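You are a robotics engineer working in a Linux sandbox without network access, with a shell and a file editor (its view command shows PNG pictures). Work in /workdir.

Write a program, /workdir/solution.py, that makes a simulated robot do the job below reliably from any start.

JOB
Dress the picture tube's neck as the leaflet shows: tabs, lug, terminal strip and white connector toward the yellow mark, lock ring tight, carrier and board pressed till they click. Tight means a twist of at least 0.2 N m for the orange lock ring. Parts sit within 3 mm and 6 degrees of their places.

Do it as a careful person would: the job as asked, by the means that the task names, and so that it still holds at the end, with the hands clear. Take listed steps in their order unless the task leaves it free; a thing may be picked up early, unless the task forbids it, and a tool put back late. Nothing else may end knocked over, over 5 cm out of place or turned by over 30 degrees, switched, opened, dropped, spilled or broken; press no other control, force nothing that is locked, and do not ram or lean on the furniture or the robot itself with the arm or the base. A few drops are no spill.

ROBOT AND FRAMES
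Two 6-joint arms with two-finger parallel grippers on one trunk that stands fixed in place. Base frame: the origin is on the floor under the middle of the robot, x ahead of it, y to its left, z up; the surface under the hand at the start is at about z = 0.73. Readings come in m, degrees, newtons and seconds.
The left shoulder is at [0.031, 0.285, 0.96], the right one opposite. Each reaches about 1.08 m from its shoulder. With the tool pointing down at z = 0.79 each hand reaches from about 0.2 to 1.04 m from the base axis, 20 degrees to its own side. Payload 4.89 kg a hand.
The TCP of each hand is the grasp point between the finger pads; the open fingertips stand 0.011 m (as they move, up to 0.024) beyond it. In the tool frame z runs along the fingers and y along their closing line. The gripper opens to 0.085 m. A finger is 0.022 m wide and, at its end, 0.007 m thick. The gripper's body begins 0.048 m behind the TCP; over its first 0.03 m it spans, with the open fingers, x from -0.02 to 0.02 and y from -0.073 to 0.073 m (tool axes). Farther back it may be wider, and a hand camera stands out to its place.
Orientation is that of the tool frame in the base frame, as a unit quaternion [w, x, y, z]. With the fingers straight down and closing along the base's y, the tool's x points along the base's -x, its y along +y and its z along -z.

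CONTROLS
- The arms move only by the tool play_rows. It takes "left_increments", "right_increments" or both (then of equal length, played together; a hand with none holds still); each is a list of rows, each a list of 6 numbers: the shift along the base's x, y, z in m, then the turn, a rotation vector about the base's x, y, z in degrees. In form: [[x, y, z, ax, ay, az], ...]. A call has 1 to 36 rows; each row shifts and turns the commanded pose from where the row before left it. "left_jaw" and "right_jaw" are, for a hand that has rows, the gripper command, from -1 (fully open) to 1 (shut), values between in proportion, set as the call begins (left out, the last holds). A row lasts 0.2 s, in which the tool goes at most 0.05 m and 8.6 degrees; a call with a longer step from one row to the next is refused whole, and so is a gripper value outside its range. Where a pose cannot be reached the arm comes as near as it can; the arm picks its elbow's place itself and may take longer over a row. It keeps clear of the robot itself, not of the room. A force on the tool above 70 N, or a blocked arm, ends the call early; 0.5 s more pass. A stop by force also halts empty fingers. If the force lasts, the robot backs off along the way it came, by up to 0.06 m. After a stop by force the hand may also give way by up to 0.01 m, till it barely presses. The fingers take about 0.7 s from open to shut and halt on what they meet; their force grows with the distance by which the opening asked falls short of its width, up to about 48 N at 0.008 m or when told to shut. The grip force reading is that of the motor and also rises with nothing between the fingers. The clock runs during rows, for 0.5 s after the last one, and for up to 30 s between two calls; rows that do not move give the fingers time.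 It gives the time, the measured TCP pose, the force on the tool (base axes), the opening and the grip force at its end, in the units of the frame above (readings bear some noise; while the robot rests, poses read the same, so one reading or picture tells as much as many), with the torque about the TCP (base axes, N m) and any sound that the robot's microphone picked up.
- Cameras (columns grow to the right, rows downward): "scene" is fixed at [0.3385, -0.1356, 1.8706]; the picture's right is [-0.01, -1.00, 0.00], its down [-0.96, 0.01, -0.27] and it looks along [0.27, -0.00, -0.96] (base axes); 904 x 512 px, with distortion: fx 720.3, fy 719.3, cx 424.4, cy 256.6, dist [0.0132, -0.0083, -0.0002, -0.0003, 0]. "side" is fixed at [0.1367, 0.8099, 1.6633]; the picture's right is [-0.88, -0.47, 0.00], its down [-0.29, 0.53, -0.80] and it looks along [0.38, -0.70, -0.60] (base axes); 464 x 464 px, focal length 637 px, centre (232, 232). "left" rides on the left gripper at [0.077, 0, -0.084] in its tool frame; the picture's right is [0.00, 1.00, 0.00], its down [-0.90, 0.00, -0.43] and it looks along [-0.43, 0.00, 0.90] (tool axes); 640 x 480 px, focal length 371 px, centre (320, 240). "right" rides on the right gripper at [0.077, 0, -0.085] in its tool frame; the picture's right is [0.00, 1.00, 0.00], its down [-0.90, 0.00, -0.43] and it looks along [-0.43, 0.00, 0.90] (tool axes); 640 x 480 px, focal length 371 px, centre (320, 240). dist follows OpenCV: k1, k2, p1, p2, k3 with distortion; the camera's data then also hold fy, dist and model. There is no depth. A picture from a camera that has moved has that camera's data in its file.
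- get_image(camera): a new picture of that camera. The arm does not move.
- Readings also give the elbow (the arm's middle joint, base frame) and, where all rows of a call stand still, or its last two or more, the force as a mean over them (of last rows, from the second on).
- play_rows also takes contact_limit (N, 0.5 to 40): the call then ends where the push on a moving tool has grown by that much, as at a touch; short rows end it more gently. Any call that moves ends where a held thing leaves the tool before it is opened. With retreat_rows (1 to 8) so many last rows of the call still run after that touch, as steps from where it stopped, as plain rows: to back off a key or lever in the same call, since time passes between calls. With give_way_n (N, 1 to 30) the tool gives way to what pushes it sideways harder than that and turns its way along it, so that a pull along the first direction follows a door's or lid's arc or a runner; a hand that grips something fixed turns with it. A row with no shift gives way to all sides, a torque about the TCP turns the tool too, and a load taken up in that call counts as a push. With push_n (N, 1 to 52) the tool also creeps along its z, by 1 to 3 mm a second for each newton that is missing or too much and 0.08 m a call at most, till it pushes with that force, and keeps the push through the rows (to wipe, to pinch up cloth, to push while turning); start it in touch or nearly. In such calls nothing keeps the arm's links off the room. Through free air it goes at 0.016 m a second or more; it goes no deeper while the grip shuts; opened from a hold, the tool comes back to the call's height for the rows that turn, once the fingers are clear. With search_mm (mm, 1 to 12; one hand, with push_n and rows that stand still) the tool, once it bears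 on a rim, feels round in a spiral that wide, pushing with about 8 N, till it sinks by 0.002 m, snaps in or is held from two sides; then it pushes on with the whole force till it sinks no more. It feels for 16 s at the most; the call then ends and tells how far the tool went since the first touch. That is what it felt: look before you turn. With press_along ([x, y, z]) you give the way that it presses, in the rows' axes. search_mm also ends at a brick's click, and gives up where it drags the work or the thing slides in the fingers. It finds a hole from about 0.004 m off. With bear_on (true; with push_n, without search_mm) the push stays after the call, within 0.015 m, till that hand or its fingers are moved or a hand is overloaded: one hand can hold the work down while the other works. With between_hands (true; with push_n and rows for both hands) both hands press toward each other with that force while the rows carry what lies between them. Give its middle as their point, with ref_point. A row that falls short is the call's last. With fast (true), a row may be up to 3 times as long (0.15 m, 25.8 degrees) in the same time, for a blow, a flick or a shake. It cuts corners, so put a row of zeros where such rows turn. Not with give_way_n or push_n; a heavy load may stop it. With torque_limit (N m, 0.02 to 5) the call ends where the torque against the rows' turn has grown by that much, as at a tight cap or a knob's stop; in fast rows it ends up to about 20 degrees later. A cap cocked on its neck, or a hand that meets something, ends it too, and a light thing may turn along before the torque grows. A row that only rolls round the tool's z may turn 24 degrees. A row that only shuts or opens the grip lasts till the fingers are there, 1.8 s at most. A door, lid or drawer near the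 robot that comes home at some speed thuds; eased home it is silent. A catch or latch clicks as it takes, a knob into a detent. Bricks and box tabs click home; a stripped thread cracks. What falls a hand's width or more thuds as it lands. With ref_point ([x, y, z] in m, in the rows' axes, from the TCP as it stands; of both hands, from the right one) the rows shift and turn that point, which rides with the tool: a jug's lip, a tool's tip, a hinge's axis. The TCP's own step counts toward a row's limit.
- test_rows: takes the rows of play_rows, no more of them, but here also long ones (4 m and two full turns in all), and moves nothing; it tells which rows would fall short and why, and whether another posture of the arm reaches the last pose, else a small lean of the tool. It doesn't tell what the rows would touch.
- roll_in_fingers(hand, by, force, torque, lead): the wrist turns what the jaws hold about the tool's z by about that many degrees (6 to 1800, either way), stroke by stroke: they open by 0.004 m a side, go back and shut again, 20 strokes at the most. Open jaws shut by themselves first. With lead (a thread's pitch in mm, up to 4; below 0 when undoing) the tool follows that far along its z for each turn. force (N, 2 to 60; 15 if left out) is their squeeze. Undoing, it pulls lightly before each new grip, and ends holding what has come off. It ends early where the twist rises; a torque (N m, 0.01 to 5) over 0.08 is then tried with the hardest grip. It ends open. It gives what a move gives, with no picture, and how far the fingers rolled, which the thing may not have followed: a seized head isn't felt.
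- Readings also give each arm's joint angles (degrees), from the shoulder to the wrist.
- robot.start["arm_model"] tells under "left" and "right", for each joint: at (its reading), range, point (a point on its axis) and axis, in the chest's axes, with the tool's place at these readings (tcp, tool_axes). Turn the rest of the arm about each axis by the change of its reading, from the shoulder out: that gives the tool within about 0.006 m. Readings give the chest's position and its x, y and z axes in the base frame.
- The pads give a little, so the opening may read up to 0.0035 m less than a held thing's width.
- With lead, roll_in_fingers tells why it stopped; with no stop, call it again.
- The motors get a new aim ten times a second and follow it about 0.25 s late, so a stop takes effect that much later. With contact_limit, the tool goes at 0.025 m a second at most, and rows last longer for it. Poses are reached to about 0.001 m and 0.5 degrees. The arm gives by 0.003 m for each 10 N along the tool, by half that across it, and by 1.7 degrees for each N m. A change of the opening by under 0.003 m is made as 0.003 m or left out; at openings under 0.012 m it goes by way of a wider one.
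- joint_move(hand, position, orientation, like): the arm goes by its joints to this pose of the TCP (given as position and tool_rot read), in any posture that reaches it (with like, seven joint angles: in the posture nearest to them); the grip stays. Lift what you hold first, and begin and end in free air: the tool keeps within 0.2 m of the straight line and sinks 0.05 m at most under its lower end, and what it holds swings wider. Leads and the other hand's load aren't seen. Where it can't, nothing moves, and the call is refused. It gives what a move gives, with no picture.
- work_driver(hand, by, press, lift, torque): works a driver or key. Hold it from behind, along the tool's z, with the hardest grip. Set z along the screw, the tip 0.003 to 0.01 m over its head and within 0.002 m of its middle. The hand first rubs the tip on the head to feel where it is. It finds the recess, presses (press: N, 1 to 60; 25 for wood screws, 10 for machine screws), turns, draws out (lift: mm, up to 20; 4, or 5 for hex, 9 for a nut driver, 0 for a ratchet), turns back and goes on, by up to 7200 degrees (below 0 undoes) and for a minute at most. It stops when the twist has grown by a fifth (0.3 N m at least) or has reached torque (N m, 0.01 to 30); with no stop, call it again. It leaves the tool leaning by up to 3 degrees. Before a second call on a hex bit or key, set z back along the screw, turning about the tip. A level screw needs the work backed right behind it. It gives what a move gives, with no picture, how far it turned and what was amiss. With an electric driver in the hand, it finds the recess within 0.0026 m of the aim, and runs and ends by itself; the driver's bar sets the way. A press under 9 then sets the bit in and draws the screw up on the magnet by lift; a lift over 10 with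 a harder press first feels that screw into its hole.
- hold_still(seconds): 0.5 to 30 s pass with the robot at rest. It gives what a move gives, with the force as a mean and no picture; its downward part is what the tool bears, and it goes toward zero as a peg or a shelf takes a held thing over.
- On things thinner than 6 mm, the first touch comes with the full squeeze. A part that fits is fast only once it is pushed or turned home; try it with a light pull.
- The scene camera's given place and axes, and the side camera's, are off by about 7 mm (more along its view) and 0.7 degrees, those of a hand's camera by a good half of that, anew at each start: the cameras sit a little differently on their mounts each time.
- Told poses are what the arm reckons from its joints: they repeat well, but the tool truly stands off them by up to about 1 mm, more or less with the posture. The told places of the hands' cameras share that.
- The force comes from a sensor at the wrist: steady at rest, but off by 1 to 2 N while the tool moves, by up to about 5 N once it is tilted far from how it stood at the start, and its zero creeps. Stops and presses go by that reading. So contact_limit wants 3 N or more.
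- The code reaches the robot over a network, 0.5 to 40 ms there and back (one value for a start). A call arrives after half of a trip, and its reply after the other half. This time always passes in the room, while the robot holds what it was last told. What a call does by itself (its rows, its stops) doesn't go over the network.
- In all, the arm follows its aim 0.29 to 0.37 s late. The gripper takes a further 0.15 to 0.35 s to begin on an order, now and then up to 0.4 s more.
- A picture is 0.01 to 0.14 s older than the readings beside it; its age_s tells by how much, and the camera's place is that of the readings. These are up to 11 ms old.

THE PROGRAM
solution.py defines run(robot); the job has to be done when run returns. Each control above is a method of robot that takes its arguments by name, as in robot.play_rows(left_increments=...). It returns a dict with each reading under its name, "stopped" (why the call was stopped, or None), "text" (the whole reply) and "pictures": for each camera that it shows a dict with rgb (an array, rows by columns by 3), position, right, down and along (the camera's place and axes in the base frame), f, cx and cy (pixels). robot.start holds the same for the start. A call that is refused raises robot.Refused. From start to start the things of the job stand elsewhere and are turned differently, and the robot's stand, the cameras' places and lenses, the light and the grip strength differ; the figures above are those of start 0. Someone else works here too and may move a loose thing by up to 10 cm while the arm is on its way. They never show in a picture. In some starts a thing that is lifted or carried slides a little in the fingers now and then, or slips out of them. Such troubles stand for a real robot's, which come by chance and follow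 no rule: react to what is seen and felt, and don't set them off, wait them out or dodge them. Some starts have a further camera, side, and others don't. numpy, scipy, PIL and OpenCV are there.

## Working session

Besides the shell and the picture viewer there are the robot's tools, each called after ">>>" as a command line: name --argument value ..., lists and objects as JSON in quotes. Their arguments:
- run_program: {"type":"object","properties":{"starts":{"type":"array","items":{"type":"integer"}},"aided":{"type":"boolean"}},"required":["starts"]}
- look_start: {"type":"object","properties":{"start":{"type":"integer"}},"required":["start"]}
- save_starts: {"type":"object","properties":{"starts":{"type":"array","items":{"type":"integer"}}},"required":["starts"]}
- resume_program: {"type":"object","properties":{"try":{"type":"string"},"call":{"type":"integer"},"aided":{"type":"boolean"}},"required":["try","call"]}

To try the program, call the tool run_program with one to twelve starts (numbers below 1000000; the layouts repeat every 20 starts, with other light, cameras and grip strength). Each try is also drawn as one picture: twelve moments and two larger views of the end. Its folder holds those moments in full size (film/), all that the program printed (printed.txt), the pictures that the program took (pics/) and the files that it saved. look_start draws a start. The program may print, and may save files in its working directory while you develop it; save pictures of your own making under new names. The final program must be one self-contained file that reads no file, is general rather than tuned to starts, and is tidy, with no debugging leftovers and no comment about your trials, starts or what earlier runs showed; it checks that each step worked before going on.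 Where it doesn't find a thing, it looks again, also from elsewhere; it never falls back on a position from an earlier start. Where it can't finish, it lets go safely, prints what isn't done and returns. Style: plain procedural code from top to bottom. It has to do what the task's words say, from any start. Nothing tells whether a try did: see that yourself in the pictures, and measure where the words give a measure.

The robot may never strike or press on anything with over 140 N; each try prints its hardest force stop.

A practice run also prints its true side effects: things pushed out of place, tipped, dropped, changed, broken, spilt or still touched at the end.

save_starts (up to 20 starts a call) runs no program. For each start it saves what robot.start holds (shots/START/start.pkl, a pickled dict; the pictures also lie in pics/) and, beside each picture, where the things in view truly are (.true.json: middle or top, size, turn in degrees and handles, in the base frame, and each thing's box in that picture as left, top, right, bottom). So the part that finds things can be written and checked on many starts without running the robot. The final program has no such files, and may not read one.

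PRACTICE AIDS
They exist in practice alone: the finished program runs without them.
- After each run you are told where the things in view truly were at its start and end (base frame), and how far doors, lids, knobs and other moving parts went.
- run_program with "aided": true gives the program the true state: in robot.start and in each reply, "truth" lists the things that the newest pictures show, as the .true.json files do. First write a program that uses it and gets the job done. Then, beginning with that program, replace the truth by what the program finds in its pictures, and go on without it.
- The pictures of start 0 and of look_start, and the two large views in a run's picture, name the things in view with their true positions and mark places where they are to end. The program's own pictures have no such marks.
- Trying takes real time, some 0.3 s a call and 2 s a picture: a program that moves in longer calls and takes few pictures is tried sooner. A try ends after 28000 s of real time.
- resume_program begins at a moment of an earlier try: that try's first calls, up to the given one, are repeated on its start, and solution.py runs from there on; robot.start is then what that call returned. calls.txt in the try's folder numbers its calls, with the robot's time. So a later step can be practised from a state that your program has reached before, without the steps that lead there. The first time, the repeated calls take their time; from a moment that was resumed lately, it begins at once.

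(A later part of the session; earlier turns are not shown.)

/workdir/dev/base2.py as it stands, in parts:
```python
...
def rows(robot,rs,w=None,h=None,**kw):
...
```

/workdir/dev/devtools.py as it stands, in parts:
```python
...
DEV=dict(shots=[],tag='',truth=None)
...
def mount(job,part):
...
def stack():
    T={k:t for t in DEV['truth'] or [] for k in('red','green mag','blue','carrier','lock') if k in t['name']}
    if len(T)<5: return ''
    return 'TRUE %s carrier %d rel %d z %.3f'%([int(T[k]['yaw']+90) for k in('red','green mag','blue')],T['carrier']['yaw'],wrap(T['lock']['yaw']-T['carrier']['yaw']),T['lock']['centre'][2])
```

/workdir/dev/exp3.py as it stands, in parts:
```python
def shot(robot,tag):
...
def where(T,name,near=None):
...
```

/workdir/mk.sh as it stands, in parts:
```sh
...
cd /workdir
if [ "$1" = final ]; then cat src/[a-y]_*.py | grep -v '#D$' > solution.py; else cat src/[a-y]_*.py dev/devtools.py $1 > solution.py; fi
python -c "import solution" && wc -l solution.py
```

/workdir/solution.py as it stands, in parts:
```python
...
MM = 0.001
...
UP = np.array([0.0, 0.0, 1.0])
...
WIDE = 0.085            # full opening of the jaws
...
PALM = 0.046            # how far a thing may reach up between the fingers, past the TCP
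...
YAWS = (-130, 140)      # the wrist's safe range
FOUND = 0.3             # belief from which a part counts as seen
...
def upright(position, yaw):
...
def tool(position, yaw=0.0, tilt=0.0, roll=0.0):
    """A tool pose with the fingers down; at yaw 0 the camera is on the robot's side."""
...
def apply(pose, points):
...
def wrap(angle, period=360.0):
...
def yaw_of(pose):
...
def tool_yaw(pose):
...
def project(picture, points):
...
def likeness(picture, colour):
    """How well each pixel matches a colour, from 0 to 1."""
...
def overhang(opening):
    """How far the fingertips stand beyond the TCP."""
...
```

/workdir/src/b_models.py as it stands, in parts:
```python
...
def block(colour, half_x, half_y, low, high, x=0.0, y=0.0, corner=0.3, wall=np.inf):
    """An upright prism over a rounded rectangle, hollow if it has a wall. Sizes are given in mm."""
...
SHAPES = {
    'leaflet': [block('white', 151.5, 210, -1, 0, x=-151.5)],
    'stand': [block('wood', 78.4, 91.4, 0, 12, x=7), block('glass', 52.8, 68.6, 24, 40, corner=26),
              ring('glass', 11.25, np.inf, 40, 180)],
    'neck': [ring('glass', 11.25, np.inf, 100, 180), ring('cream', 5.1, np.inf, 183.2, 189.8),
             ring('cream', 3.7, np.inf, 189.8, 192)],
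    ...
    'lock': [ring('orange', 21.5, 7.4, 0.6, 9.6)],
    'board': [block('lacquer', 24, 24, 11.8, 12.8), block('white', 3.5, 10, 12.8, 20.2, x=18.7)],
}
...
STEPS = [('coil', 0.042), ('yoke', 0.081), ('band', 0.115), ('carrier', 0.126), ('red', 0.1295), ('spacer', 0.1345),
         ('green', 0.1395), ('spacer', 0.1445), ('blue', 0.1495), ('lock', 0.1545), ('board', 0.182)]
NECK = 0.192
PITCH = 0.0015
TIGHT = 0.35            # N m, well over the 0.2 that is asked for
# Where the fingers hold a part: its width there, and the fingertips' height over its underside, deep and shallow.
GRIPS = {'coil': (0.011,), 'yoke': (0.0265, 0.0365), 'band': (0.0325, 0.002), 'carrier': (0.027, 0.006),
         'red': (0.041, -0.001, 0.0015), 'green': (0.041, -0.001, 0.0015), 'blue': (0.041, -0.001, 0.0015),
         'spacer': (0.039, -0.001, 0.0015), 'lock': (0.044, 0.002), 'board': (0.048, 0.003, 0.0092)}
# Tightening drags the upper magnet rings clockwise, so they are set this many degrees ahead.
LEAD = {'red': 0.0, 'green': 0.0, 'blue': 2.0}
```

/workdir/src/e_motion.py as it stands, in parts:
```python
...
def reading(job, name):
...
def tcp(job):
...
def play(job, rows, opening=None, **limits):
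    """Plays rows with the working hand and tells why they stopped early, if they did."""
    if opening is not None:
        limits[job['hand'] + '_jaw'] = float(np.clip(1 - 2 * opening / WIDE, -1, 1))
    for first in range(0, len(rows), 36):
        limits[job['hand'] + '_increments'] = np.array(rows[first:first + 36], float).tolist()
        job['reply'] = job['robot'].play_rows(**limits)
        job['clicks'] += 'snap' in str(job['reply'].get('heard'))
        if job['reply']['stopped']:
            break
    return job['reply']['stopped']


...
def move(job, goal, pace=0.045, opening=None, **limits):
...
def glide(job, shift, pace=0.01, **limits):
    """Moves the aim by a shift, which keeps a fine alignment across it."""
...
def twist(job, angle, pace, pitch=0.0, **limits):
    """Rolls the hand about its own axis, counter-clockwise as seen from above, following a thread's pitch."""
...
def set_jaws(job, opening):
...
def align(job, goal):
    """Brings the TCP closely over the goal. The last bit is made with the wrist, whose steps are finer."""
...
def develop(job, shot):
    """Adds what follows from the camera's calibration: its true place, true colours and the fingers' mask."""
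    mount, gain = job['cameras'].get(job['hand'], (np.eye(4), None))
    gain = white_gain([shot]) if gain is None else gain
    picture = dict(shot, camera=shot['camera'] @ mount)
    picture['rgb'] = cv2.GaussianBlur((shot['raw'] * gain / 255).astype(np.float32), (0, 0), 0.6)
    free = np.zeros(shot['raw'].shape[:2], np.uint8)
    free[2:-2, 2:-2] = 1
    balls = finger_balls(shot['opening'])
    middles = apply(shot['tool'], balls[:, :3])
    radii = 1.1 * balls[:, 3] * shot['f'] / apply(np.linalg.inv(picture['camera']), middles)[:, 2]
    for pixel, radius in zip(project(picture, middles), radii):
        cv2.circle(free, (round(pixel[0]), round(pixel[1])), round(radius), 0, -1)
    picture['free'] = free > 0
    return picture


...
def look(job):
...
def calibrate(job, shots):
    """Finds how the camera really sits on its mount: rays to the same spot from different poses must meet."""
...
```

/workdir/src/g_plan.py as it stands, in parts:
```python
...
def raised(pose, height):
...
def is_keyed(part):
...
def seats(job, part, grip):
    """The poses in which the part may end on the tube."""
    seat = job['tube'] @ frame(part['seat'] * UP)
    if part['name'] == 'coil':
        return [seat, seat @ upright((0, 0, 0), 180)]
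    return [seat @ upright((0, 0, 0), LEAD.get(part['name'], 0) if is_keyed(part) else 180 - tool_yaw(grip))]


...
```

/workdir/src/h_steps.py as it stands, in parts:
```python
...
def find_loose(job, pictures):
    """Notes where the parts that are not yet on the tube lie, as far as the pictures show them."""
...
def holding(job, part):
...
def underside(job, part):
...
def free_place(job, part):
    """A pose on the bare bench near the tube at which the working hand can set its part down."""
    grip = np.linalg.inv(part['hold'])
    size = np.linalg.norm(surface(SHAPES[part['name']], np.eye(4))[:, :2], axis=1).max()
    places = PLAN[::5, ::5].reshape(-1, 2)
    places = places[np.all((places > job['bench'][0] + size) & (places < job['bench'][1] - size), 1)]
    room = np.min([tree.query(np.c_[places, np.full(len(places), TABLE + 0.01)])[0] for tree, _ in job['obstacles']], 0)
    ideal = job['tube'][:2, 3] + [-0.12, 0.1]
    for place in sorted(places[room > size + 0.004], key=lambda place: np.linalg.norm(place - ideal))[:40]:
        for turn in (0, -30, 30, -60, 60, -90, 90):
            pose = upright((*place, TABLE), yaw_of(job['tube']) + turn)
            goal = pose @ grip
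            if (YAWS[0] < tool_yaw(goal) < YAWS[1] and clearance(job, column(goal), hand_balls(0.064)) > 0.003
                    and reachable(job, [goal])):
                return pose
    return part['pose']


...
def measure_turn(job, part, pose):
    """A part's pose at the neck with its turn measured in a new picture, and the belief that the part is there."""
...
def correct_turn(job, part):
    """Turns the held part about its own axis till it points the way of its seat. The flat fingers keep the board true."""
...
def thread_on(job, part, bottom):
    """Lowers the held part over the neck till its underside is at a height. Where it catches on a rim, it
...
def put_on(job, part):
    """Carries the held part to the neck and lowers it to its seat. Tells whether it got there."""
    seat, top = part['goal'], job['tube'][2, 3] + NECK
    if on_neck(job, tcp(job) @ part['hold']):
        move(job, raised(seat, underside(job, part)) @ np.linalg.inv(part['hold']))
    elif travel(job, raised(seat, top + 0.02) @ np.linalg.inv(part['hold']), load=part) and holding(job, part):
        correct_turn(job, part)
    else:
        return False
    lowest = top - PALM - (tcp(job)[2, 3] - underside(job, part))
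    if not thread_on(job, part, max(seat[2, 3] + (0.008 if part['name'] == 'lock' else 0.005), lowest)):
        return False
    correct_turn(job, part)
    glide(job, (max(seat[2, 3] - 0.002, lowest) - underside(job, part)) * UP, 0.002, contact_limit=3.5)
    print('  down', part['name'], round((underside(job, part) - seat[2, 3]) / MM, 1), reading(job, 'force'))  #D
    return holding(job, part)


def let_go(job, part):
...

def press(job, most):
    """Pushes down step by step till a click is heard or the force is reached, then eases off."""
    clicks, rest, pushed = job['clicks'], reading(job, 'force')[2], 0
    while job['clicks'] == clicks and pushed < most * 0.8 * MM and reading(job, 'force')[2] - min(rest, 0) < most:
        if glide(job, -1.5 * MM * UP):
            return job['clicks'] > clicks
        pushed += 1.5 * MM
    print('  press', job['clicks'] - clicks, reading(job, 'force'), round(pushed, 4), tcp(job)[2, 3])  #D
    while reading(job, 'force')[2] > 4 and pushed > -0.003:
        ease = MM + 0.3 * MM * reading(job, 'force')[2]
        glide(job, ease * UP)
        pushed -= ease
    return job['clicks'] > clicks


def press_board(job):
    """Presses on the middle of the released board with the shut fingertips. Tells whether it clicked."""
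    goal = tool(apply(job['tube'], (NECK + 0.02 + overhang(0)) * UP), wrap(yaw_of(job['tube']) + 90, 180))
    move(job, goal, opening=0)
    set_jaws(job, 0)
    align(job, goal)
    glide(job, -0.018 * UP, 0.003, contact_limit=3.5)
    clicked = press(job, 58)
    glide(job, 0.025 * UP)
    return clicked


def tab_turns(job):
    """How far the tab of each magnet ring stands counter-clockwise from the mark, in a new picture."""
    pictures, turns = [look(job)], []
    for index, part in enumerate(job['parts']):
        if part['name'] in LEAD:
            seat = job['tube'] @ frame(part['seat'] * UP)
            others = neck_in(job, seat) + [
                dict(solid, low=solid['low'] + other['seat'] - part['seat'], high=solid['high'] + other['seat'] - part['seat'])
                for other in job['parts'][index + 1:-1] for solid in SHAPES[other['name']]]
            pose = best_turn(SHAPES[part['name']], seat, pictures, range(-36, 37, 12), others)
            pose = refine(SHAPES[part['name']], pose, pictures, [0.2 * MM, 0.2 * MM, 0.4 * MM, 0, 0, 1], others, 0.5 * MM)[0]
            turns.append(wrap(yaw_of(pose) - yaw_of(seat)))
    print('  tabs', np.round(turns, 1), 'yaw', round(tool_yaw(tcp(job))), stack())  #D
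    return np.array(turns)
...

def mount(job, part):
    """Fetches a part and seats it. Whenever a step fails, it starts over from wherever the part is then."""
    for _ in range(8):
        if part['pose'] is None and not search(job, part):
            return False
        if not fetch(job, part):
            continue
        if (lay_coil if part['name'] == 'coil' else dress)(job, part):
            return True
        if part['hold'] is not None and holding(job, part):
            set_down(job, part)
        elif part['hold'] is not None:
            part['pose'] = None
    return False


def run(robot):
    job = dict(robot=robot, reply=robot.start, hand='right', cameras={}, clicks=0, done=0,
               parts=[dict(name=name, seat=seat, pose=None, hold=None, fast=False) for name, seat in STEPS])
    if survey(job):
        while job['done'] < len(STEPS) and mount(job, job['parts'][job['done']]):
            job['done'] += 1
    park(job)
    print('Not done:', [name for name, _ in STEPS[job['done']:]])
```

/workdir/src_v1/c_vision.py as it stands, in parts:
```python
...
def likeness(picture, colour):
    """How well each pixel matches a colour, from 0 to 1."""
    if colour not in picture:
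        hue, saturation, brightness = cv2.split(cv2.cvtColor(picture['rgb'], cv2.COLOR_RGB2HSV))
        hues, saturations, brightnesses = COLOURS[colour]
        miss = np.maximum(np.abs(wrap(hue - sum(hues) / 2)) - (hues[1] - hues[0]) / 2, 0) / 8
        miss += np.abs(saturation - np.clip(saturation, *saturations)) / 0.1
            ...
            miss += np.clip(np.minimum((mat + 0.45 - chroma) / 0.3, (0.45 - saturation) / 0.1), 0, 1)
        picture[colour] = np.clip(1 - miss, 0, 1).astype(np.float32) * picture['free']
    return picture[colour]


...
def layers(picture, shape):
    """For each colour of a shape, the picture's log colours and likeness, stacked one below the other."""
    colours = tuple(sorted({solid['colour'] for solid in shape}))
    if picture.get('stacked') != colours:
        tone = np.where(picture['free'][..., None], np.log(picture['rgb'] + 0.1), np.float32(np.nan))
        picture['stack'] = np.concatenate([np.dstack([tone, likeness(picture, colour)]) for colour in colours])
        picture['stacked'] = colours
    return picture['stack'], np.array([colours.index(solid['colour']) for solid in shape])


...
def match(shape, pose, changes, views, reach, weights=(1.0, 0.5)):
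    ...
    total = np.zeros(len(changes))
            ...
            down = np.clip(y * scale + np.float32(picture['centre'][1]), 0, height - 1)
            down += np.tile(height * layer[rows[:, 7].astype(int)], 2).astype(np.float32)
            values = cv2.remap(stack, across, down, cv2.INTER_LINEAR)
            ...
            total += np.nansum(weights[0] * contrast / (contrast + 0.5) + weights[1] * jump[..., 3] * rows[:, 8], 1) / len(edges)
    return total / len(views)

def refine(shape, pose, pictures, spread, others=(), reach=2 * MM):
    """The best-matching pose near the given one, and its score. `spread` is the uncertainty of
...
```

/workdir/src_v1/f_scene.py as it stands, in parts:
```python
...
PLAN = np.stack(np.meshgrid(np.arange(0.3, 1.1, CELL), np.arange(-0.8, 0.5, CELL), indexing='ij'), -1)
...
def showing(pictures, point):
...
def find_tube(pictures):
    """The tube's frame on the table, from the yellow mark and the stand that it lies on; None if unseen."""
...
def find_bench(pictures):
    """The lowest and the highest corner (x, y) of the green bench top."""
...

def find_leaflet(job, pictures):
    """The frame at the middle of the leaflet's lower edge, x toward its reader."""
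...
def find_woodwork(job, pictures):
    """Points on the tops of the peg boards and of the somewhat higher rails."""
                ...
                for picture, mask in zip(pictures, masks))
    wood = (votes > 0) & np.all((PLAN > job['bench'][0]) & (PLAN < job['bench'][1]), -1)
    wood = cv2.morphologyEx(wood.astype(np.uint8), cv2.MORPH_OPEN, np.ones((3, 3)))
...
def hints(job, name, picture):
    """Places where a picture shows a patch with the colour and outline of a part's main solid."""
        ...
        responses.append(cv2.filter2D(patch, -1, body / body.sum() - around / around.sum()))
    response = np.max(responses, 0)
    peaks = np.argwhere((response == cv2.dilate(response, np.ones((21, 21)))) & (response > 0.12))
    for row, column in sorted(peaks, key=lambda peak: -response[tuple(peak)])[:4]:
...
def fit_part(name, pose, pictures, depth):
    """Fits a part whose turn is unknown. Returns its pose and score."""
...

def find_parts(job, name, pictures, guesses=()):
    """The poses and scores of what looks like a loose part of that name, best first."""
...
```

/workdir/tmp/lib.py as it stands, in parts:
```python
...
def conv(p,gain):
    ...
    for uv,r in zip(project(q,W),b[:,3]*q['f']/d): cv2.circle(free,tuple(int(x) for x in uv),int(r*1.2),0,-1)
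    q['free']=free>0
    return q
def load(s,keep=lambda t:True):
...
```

```bash
cd /workdir && python - <<'E'
p='src/b_models.py'; s=open(p).read()
a=s.index("# Tightening drags"); s=s[:a]+"MAGNETS = ('red', 'green', 'blue')\n"
s=s.replace("TIGHT = 0.35 ","TIGHT = 0.4  ")
s=s.replace("block('lacquer', 24, 24, 11.8, 12.8), block('white', 3.5, 10, 12.8, 20.2, x=18.7)","block('lacquer', 24, 24, 12.8, 13.8), block('white', 3.5, 10, 13.8, 20.8, x=18.7)")
s=s.replace("'spacer': (0.039, -0.001, 0.0015)","'spacer': (0.039, -0.0005, 0.0015)")
s=s.replace("'red': (0.041, -0.001,","'red': (0.041, -0.0005,").replace("'green': (0.041, -0.001,","'green': (0.041, -0.0005,").replace("'blue': (0.041, -0.001,","'blue': (0.041, -0.0005,")
open(p,'w').write(s)
p='src/g_plan.py'; s=open(p).read()
s=s.replace("    return [seat @ upright((0, 0, 0), LEAD.get(part['name'], 0) if is_keyed(part) else 180 - tool_yaw(grip))]","    return [seat if is_keyed(part) else seat @ upright((0, 0, 0), 180 - tool_yaw(grip))]")
open(p,'w').write(s)
p='src/e_motion.py'; s=open(p).read()
s=s.replace("""        job['clicks'] += 'snap' in str(job['reply'].get('heard'))
""","""        heard = str(job['reply'].get('heard'))
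        job['clicks'] += heard.count('snap') - heard.count('pop')
""")
open(p,'w').write(s)

p='src/h_steps.py'; s=open(p).read()
s=s.replace("""    lowest = top - PALM - (tcp(job)[2, 3] - underside(job, part))
    if not thread_on(job, part, max(seat[2, 3] + (0.008 if part['name'] == 'lock' else 0.005), lowest)):
        return False
    correct_turn(job, part)
    glide(job, (max(seat[2, 3] - 0.002, lowest) - underside(job, part)) * UP, 0.002, contact_limit=3.5)
""","""    # The palm has to stay over the neck, and the fingers that hold a spacer over the wider ring beneath it.
    lowest = max(top - PALM - (tcp(job)[2, 3] - underside(job, part)), seat[2, 3] + (0.003 if part['name'] == 'spacer' else -0.002))
    if not thread_on(job, part, max(seat[2, 3] + (0.008 if part['name'] == 'lock' else 0.005), lowest)):
        return False
    correct_turn(job, part)
    glide(job, (lowest - underside(job, part)) * UP, 0.002, contact_limit=3.5)
""")
a=s.index("def press(job, most):"); b=s.index("def mount(job, part):")
s=s[:a]+'''def press(job, most):
    """Pushes down step by step till a click is heard or the force is reached, then eases off."""
    clicks, rest, pushed = job['clicks'], min(reading(job, 'force')[2], 0), 0
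    while job['clicks'] == clicks and pushed < most * 0.8 * MM and reading(job, 'force')[2] - rest < most:
        if glide(job, -1.5 * MM * UP):
            return
        pushed += 1.5 * MM
    print('  press', job['clicks'] - clicks, reading(job, 'force'), round(pushed, 4), tcp(job)[2, 3])  #D
    while reading(job, 'force')[2] > 4 and pushed > 0:
        ease = MM + 0.3 * MM * reading(job, 'force')[2]
        glide(job, ease * UP)
        pushed -= ease


def press_on_top(job, height, opening):
    """Presses with the fingertips, round the neck's axis, on what ends at about that height."""
    goal = tool(apply(job['tube'], (NECK + 0.02 + overhang(opening)) * UP), wrap(yaw_of(job['tube']) + 90, 180))
    move(job, goal, opening=opening)
    set_jaws(job, opening)
    align(job, goal)
    glide(job, (height - NECK - 0.023) * UP, 0.003, contact_limit=3.5)
    press(job, 58)
    move(job, goal, 0.02)


# ---------------------------------------------------------------- the tabs and the lock ring

def tab_turns(job):
    """How far the tab of each magnet ring on the neck stands counter-clockwise from the mark, in a new picture."""
    picture, turns = look(job), []
    angles = np.arange(-45, 45.1, 0.25)
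    arc = np.c_[np.cos(np.radians(angles)), np.sin(np.radians(angles)), 0 * angles]
    for part in job['parts'][:job['done'] + 1]:
        if part['name'] in MAGNETS:
            ends = apply(job['tube'], [radius * arc + (part['seat'] + 0.0025) * UP for radius in np.linspace(0.0315, 0.033, 4)])
            seen = cv2.remap(likeness(picture, part['name']), project(picture, ends).astype(np.float32), None, cv2.INTER_LINEAR).mean(0)
            near = np.abs(angles - angles[np.convolve(seen, np.ones(53), 'same').argmax()]) < 10
            turns.append(np.average(angles[near], weights=seen[near]) if seen[near].mean() > 0.1 else np.nan)
    print('  tabs', np.round(turns, 1), 'yaw', round(tool_yaw(tcp(job))), stack())  #D
    return np.array(turns)


def over_tabs(job, height):
    return tool(apply(job['tube'], (0.038, 0, height)), wrap(yaw_of(job['tube']) + 180))


def tabs_true(job, tolerance):
    """Whether the tabs point at the mark, as seen from the front by the empty hand."""
    move(job, over_tabs(job, NECK + 0.045), opening=WIDE)
    move(job, over_tabs(job, NECK - 0.01), 0.02)
    turns = tab_turns(job)
    move(job, over_tabs(job, NECK + 0.045))
    return np.all(np.abs(turns) < tolerance)


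def comb_tabs(job):
    """Lines the tabs of the loose rings up toward the mark by closing the fingers on them from both sides."""
    goal = over_tabs(job, dict(STEPS)['red'] + overhang(0))
    move(job, over_tabs(job, NECK + 0.045), opening=0.03)
    set_jaws(job, 0.03)
    align(job, goal)
    if not glide(job, (goal - tcp(job))[:3, 3] * UP, 0.005, contact_limit=4):
        align(job, goal)
        for opening in (0.024, 0.018, 0.013, 0.0085, 0.02):
            set_jaws(job, opening)
            print('  comb', reading(job, 'gripper_width'), reading(job, 'force'))  #D
    move(job, over_tabs(job, NECK + 0.045), 0.02)


def regrip_lock(job, part, yaw):
    """Takes a new hold on the lock ring, from above or from the last hold. Tells whether the fingers found it."""
    goal = tool(apply(job['tube'], (part['seat'] + 0.0045 + overhang(GRIPS['lock'][0])) * UP), yaw)
    set_jaws(job, GRIPS['lock'][0] + 0.012)
    move(job, raised(goal, tcp(job)[2, 3]))
    move(job, goal, 0.015)
    align(job, goal)
    set_jaws(job, 0)
    return holding(job, part)


def screw(job, part, angle, **limits):
    """One stroke of the lock ring along its thread, clockwise if the angle is negative. Tells why it stopped early."""
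    if not regrip_lock(job, part, YAWS[1] if angle < 0 else YAWS[0]):
        return 'missed'
    glide(job, -0.6 * MM * UP)
    before = tool_yaw(tcp(job))
    stopped = twist(job, angle, 8, PITCH, **limits)
    part['screwed'] += before - tool_yaw(tcp(job))
    print('  stroke', round(part['screwed']), stopped is not None, reading(job, 'force'), DEV['n'])  #D
    return stopped


def trim_tabs(job, aim):
    """Turns the whole stack by the gripped lock ring till the tabs stand at an angle. Turned this slowly, the
    carrier follows round the neck and the lock ring stays as tight as it is."""
    for _ in range(3):
        turns = tab_turns(job)
        miss = aim - np.nanmedian([*turns, turns[-1], aim])
        if abs(miss) < 1.2:
            return
        twist(job, miss, 0.7)


def tighten(job, part):
    """Runs the lock ring down its thread and tightens it. Only short, brisk strokes build up the twist, as
    the carrier yields to a slow one. Tells whether the ring is tight with the tabs toward the mark."""
    for _ in range(14):
        stopped = screw(job, part, YAWS[0] - YAWS[1], torque_limit=0.08)
        if stopped == 'missed' or part['screwed'] > 2500 or job['clicks'] < 1:
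            break
        if not stopped:
            continue
        if part['screwed'] < 700:       # it binds before it can be down, so it sits askew
            screw(job, part, min(part['screwed'] + 60, YAWS[1] - YAWS[0]))
            continue
        regrip_lock(job, part, wrap(yaw_of(job['tube']) + 195))
        for _ in range(6):
            trim_tabs(job, 2.0)
            if 'torque' in str(twist(job, -16, 16, torque_limit=TIGHT)):
                trim_tabs(job, 0.0)
                let_go(job, part)
                if tabs_true(job, 4.5):
                    return True
                screw(job, part, 120)
                let_go(job, part)
                comb_tabs(job)
                break
    let_go(job, part)
    return False


# ---------------------------------------------------------------- the job

def dress(job, part):
    """Seats the held part on the neck, makes it fast, lets go and checks it. Tells whether all is as it should be."""
    name = part['name']
    clicks = sum(other['name'] in ('carrier', 'board') for other in job['parts'][:job['done'] + 1])
    if not put_on(job, part):
        return False
    if name == 'lock':
        return tighten(job, part)
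    if job['clicks'] < clicks and name in ('carrier', 'board'):
        press(job, 55 if name == 'carrier' else 20)
    let_go(job, part)
    if job['clicks'] < clicks and name == 'board':
        press_on_top(job, part['seat'] + 0.014, 0)
    move(job, tool(apply(job['tube'], (NECK + 0.04) * UP), wrap(yaw_of(job['tube']) + 180)), opening=WIDE)
    set_jaws(job, WIDE)
    pose, score = measure_turn(job, part, part['goal'])
    part['pose'] = pose if score > FOUND / 2 else None
    if job['clicks'] < clicks or score < FOUND / 2 or abs(wrap(yaw_of(pose) - yaw_of(part['goal']))) > 3.5:
        return False
    if name in ('spacer', 'green', 'blue') and not tabs_true(job, 2.5):
        comb_tabs(job)
        tabs_true(job, 2.5)  #D
    return True


'''+s[b:]
s=s.replace("hold=None, fast=False","hold=None, screwed=0.0")
s=s.replace("""        if part['hold'] is not None and holding(job, part):
            set_down""","""        if part['screwed'] > 0:
            return False
        if part['hold'] is not None and holding(job, part):
            set_down""")
open(p,'w').write(s)
p='dev/devtools.py'; s=open(p).read()
s=s.replace("    if len(T)<5: return ''\n","    if len(T)<5 or T['lock']['centre'][2]<.85: return 'TRUE %s'%[int(T[k]['yaw']+90) for k in('red','green mag','blue') if k in T and T[k]['centre'][2]>.85]\n")
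open(p,'w').write(s)
E
cat > dev/x.py <<'E'
_tabs_true=tabs_true
def tabs_true(job,tol):
    r=_tabs_true(job,tol)
    key=('forced',job['done'])
    if job['done'] in (6,9) and key not in DEV and abs(job['tube'][0,3]-.63)<.01: DEV[key]=1; print('FORCED comb'); return False
    return r
E
./mk.sh dev/x.py; grep -n LEAD solution.py
```

```text
1444 solution.py
```

>>> run_program --starts '[1,2,4,5,8,12,14,15,17,18]' --aided true

```text
start 1: the simulator could not run this start; take another

start 2: the simulator could not run this start; take another

start 4: the simulator could not run this start; take another

start 5: the simulator could not run this start; take another

start 8: the simulator could not run this start; take another

start 12: the simulator could not run this start; take another

start 14: the simulator could not run this start; take another

start 15: the simulator could not run this start; take another

start 17: the simulator could not run this start; take another

start 18: the simulator could not run this start; take another
```

```bash
cd /workdir; df -h /workdir /tmp | cat; free -m; ls runs | tail -14; du -sh runs data shots; ls -la runs/019_start1 2>/dev/null; python -c "import solution; print('import ok')"; ps aux --sort=-%cpu | head -5 | cut -c1-150
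```

```text
Filesystem      Size  Used Avail Use% Mounted on
/dev/vda        252G  4.4G   77G   6% /
/dev/vda        252G  4.4G   77G   6% /
               total        used        free      shared  buff/cache   available
Mem:            3984         317        3729          13         122        3667
Swap:              0           0           0
018_start11
018_start12
018_start3
018_start7
019_start1
019_start12
019_start14
019_start15
019_start17
019_start18
019_start2
019_start4
019_start5
019_start8
2.1G	runs
804M	data
110M	shots
total 88
drwxr-xr-x  4 agent agent  4096 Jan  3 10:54 .
drwxr-xr-x 47 agent agent  4096 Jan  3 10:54 ..
drwxr-xr-x  2 agent agent  4096 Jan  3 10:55 .link
drwxr-xr-x  2 agent agent  4096 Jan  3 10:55 pics
-rw-r--r--  1 agent agent     0 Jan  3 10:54 printed.txt
-rw-r--r--  1 agent agent 72374 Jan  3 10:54 solution.py
import ok
USER       PID %CPU %MEM    VSZ   RSS TTY      STAT START   TIME COMMAND
root        51  0.5  0.0      0     0 ?        S    08:06   1:04 [kswapd0]
root         1  0.4  0.3  65516 13444 ?        S<Ll 08:06   0:43 /process_api --firecracker-init --addr 0.0.0.0:2024 --max-ws-buffer-size 32768 --bloc
root      3773  0.1  0.0      0     0 ?        I    10:52   0:01 [kworker/0:2-cgroup_free]
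```

```bash
cd /workdir && for s in 1 2 4 12 18; do echo $s $(ls runs/019_start$s/pics | wc -l) $(wc -c < runs/019_start$s/printed.txt); done; cat > tmp/t_mem.py <<'E'
exec(open('/workdir/tmp/lib.py').read())
import resource,time
m=lambda t:print(t,resource.getrusage(0).ru_maxrss//1024,'MB',round(time.process_time(),1),'s')
m('import')
S,job=pickle.load(open('/workdir/runs/018_start11/pics.pkl','rb')); S=S[:14]
for s in S: s['raw']=cv2.imdecode(s['raw'],1)
job['hand']='right'; job['done']=0; m('load')
first=[develop(job,s) for s in S[:2]]; find_bench(first); m('bench')
shots=S[2:]
tube=find_tube([develop(job,s) for s in shots[:6]]+first); m('tube')
calibrate(job,shots); m('cal')
pictures=[develop(job,s) for s in shots]
tube = refine(SHAPES['stand'], tube, pictures[5:], [3 * MM, 3 * MM, MM, 0, 0, 2], reach=8 * MM)[0]
print(refine(SHAPES['neck'], tube, pictures[9:], [0.5 * MM, 0.5 * MM, 0.5 * MM, 0, 0, 0], reach=MM)[0][:3,3]); m('stand')
find_bench(pictures[:6]); find_leaflet(job,pictures[:6]); m('leaflet'); find_woodwork(job,pictures[:6]); m('wood')
find_loose(job,pictures[:6]); m('loose')
print([(p['name'],p['pose'][:3,3].round(3).tolist(),round(p['score'],2)) for p in job['parts']])
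E
python tmp/t_mem.py
```

```text
1 36 0
2 36 0
4 36 0
12 36 0
18 36 0
import 99 MB 0.6 s
load 114 MB 0.6 s
bench 150 MB 0.7 s
tube 278 MB 3.8 s
cal 278 MB 5.8 s
[ 0.62968344 -0.19484843  0.7296856 ]
stand 361 MB 6.6 s
leaflet 394 MB 7.1 s
wood 406 MB 7.3 s
  loose [('yoke', 0.38), ('carrier', 0.36), ('board', 0.39)]
loose 549 MB 43.9 s
[('coil', [0.806, -0.498, 0.736], 0.45), ('yoke', [0.501, -0.128, 0.729], 0.38), ('band', [0.549, -0.023, 0.751], 0.57), ('carrier', [0.63, 0.053, 0.752], 0.36), ('red', [0.631, -0.367, 0.752], 0.56), ('spacer', [0.549, 0.053, 0.752], 0.74), ('green', [0.63, -0.022, 0.75], 0.43), ('spacer', [0.631, -0.442, 0.752], 0.72), ('blue', [0.549, -0.367, 0.752], 0.61), ('lock', [0.549, -0.444, 0.751], 0.58), ('board', [0.749, 0.09, 0.731], 0.39)]
```

```bash
cd /workdir && python - <<'E'
p='src/c_vision.py'; s=open(p).read()
s=s.replace("""        picture[colour] = np.clip(1 - miss, 0, 1).astype(np.float32) * picture['free']
    return picture[colour]
""","""        picture[colour] = np.uint8(255 * np.clip(1 - miss, 0, 1) * picture['free'])
    return picture[colour] / np.float32(255)
""")
s=s.replace('''    """For each colour of a shape, the picture's log colours and likeness, stacked one below the other."""''','''    """The picture's likeness to each colour of a shape, stacked one below the other, and each solid's layer."""''')
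s=s.replace("""        tone = np.where(picture['free'][..., None], np.log(picture['rgb'] + 0.1), np.float32(np.nan))
        picture['stack'] = np.concatenate([np.dstack([tone, likeness(picture, colour)]) for colour in colours])
""","""        picture['stack'] = np.concatenate([likeness(picture, colour) for colour in colours])
""")
s=s.replace("cv2.cvtColor(picture['rgb'], cv2.COLOR_RGB2HSV)","cv2.cvtColor(np.nan_to_num(np.exp(picture['tone']) - 0.1), cv2.COLOR_RGB2HSV)")
a=s.index("            down += np.tile("); b=s.index("    return total / len(views)")
s=s[:a]+"""            tones = cv2.remap(picture['tone'], across, down, cv2.INTER_LINEAR)
            down += np.tile(height * layer[rows[:, 7].astype(int)], 2).astype(np.float32)
            ending = np.subtract(*np.hsplit(cv2.remap(stack, across, down, cv2.INTER_LINEAR), 2))
            jump = np.subtract(*np.hsplit(tones, 2))
            contrast = np.sqrt(jump[..., 0] ** 2 + jump[..., 1] ** 2 + jump[..., 2] ** 2)
            total += np.nansum(weights[0] * contrast / (contrast + 0.5) + weights[1] * ending * rows[:, 8], 1) / len(edges)
"""+s[b:]
open(p,'w').write(s)
p='src/e_motion.py'; s=open(p).read()
s=s.replace("    picture['rgb'] = cv2.GaussianBlur((shot['raw'] * gain / 255).astype(np.float32), (0, 0), 0.6)\n","    picture['tone'] = np.log(cv2.GaussianBlur((shot['raw'] * gain / 255).astype(np.float32), (0, 0), 0.6) + 0.1)\n")
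s=s.replace("    picture['free'] = free > 0\n","    picture['free'] = free > 0\n    picture['tone'][free == 0] = np.nan\n")
open(p,'w').write(s)
p='src/f_scene.py'; s=open(p).read()
s=s.replace("    response = np.max(responses, 0)\n","    response = np.max(responses, 0) * on_bench(job, PLAN, -0.08)\n")
s=s.replace("(votes > 0) & np.all((PLAN > job['bench'][0]) & (PLAN < job['bench'][1]), -1)","(votes > 0) & on_bench(job, PLAN)")
s=s.replace('''def find_leaflet(''','''def on_bench(job, places, margin=0.0):
    return np.all((places > job['bench'][0] + margin) & (places < job['bench'][1] - margin), -1)


def find_leaflet(''')
a=s.index("def find_parts(")
s=s[:a]+'''def find_parts(job, name, pictures):
    """The poses and scores of what looks like a loose part of that name, best first."""
    wanted = sum(part['name'] == name for part in job['parts'][job['done']:])
    found = []
    for _, poses in sorted((hint for picture in pictures for hint in hints(job, name, picture)), key=lambda hint: -hint[0]):
        if len(found) > 5 or sum(score > 1.4 * FOUND for _, score in distinct(found)) >= wanted:
            break
        if any(np.linalg.norm((pose - other)[:2, 3]) < 0.012 for pose in poses for other, _ in found):
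            continue
        results = []
        for pose in poses:
            views = showing(pictures, apply(pose, SHAPES[name][0]['high'] * UP))
            views = sorted(views, key=lambda view: np.linalg.norm(view['camera'][:3, 3] - pose[:3, 3]))[:3]
            if views:
                results.append(fit_part(name, pose, views, 1.5 * MM if len(views) > 1 else 0))
        found += distinct(results)[:1]
    return distinct(found)


def distinct(found):
    """The best of the fits at each place, best first."""
    found = sorted(found, key=lambda result: -result[1])
    return [(pose, score) for index, (pose, score) in enumerate(found)
            if all(np.linalg.norm((pose - other)[:2, 3]) > 0.025 for other, _ in found[:index])]

'''
open(p,'w').write(s)
p='src/h_steps.py'; s=open(p).read()
s=s.replace("places[np.all((places > job['bench'][0] + size) & (places < job['bench'][1] - size), 1)]","places[on_bench(job, places, size)]")
open(p,'w').write(s)
p='tmp/lib.py'; s=open(p).read()
s=s.replace("    q['free']=free>0\n","    q['free']=free>0; q['tone']=np.log(q['rgb']+.1); q['tone'][free==0]=np.nan\n")
open(p,'w').write(s)
E
python tmp/t_mem.py; rm -rf runs/019_*; ./mk.sh dev/x.py
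```

```text
import 99 MB 0.5 s
load 114 MB 0.6 s
bench 151 MB 0.6 s
tube 200 MB 3.6 s
cal 213 MB 5.6 s
[ 0.62969352 -0.19483274  0.72972227]
stand 228 MB 6.3 s
leaflet 250 MB 6.9 s
wood 263 MB 7.1 s
  loose [('yoke', 0.38), ('carrier', 0.36), ('board', 0.38)]
loose 274 MB 28.8 s
[('coil', [0.806, -0.498, 0.736], 0.45), ('yoke', [0.501, -0.128, 0.729], 0.38), ('band', [0.549, -0.023, 0.751], 0.57), ('carrier', [0.63, 0.053, 0.752], 0.36), ('red', [0.631, -0.367, 0.752], 0.56), ('spacer', [0.549, 0.053, 0.753], 0.74), ('green', [0.63, -0.022, 0.75], 0.43), ('spacer', [0.631, -0.442, 0.752], 0.72), ('blue', [0.549, -0.367, 0.753], 0.61), ('lock', [0.549, -0.444, 0.751], 0.57), ('board', [0.751, 0.091, 0.728], 0.38)]
1450 solution.py
```

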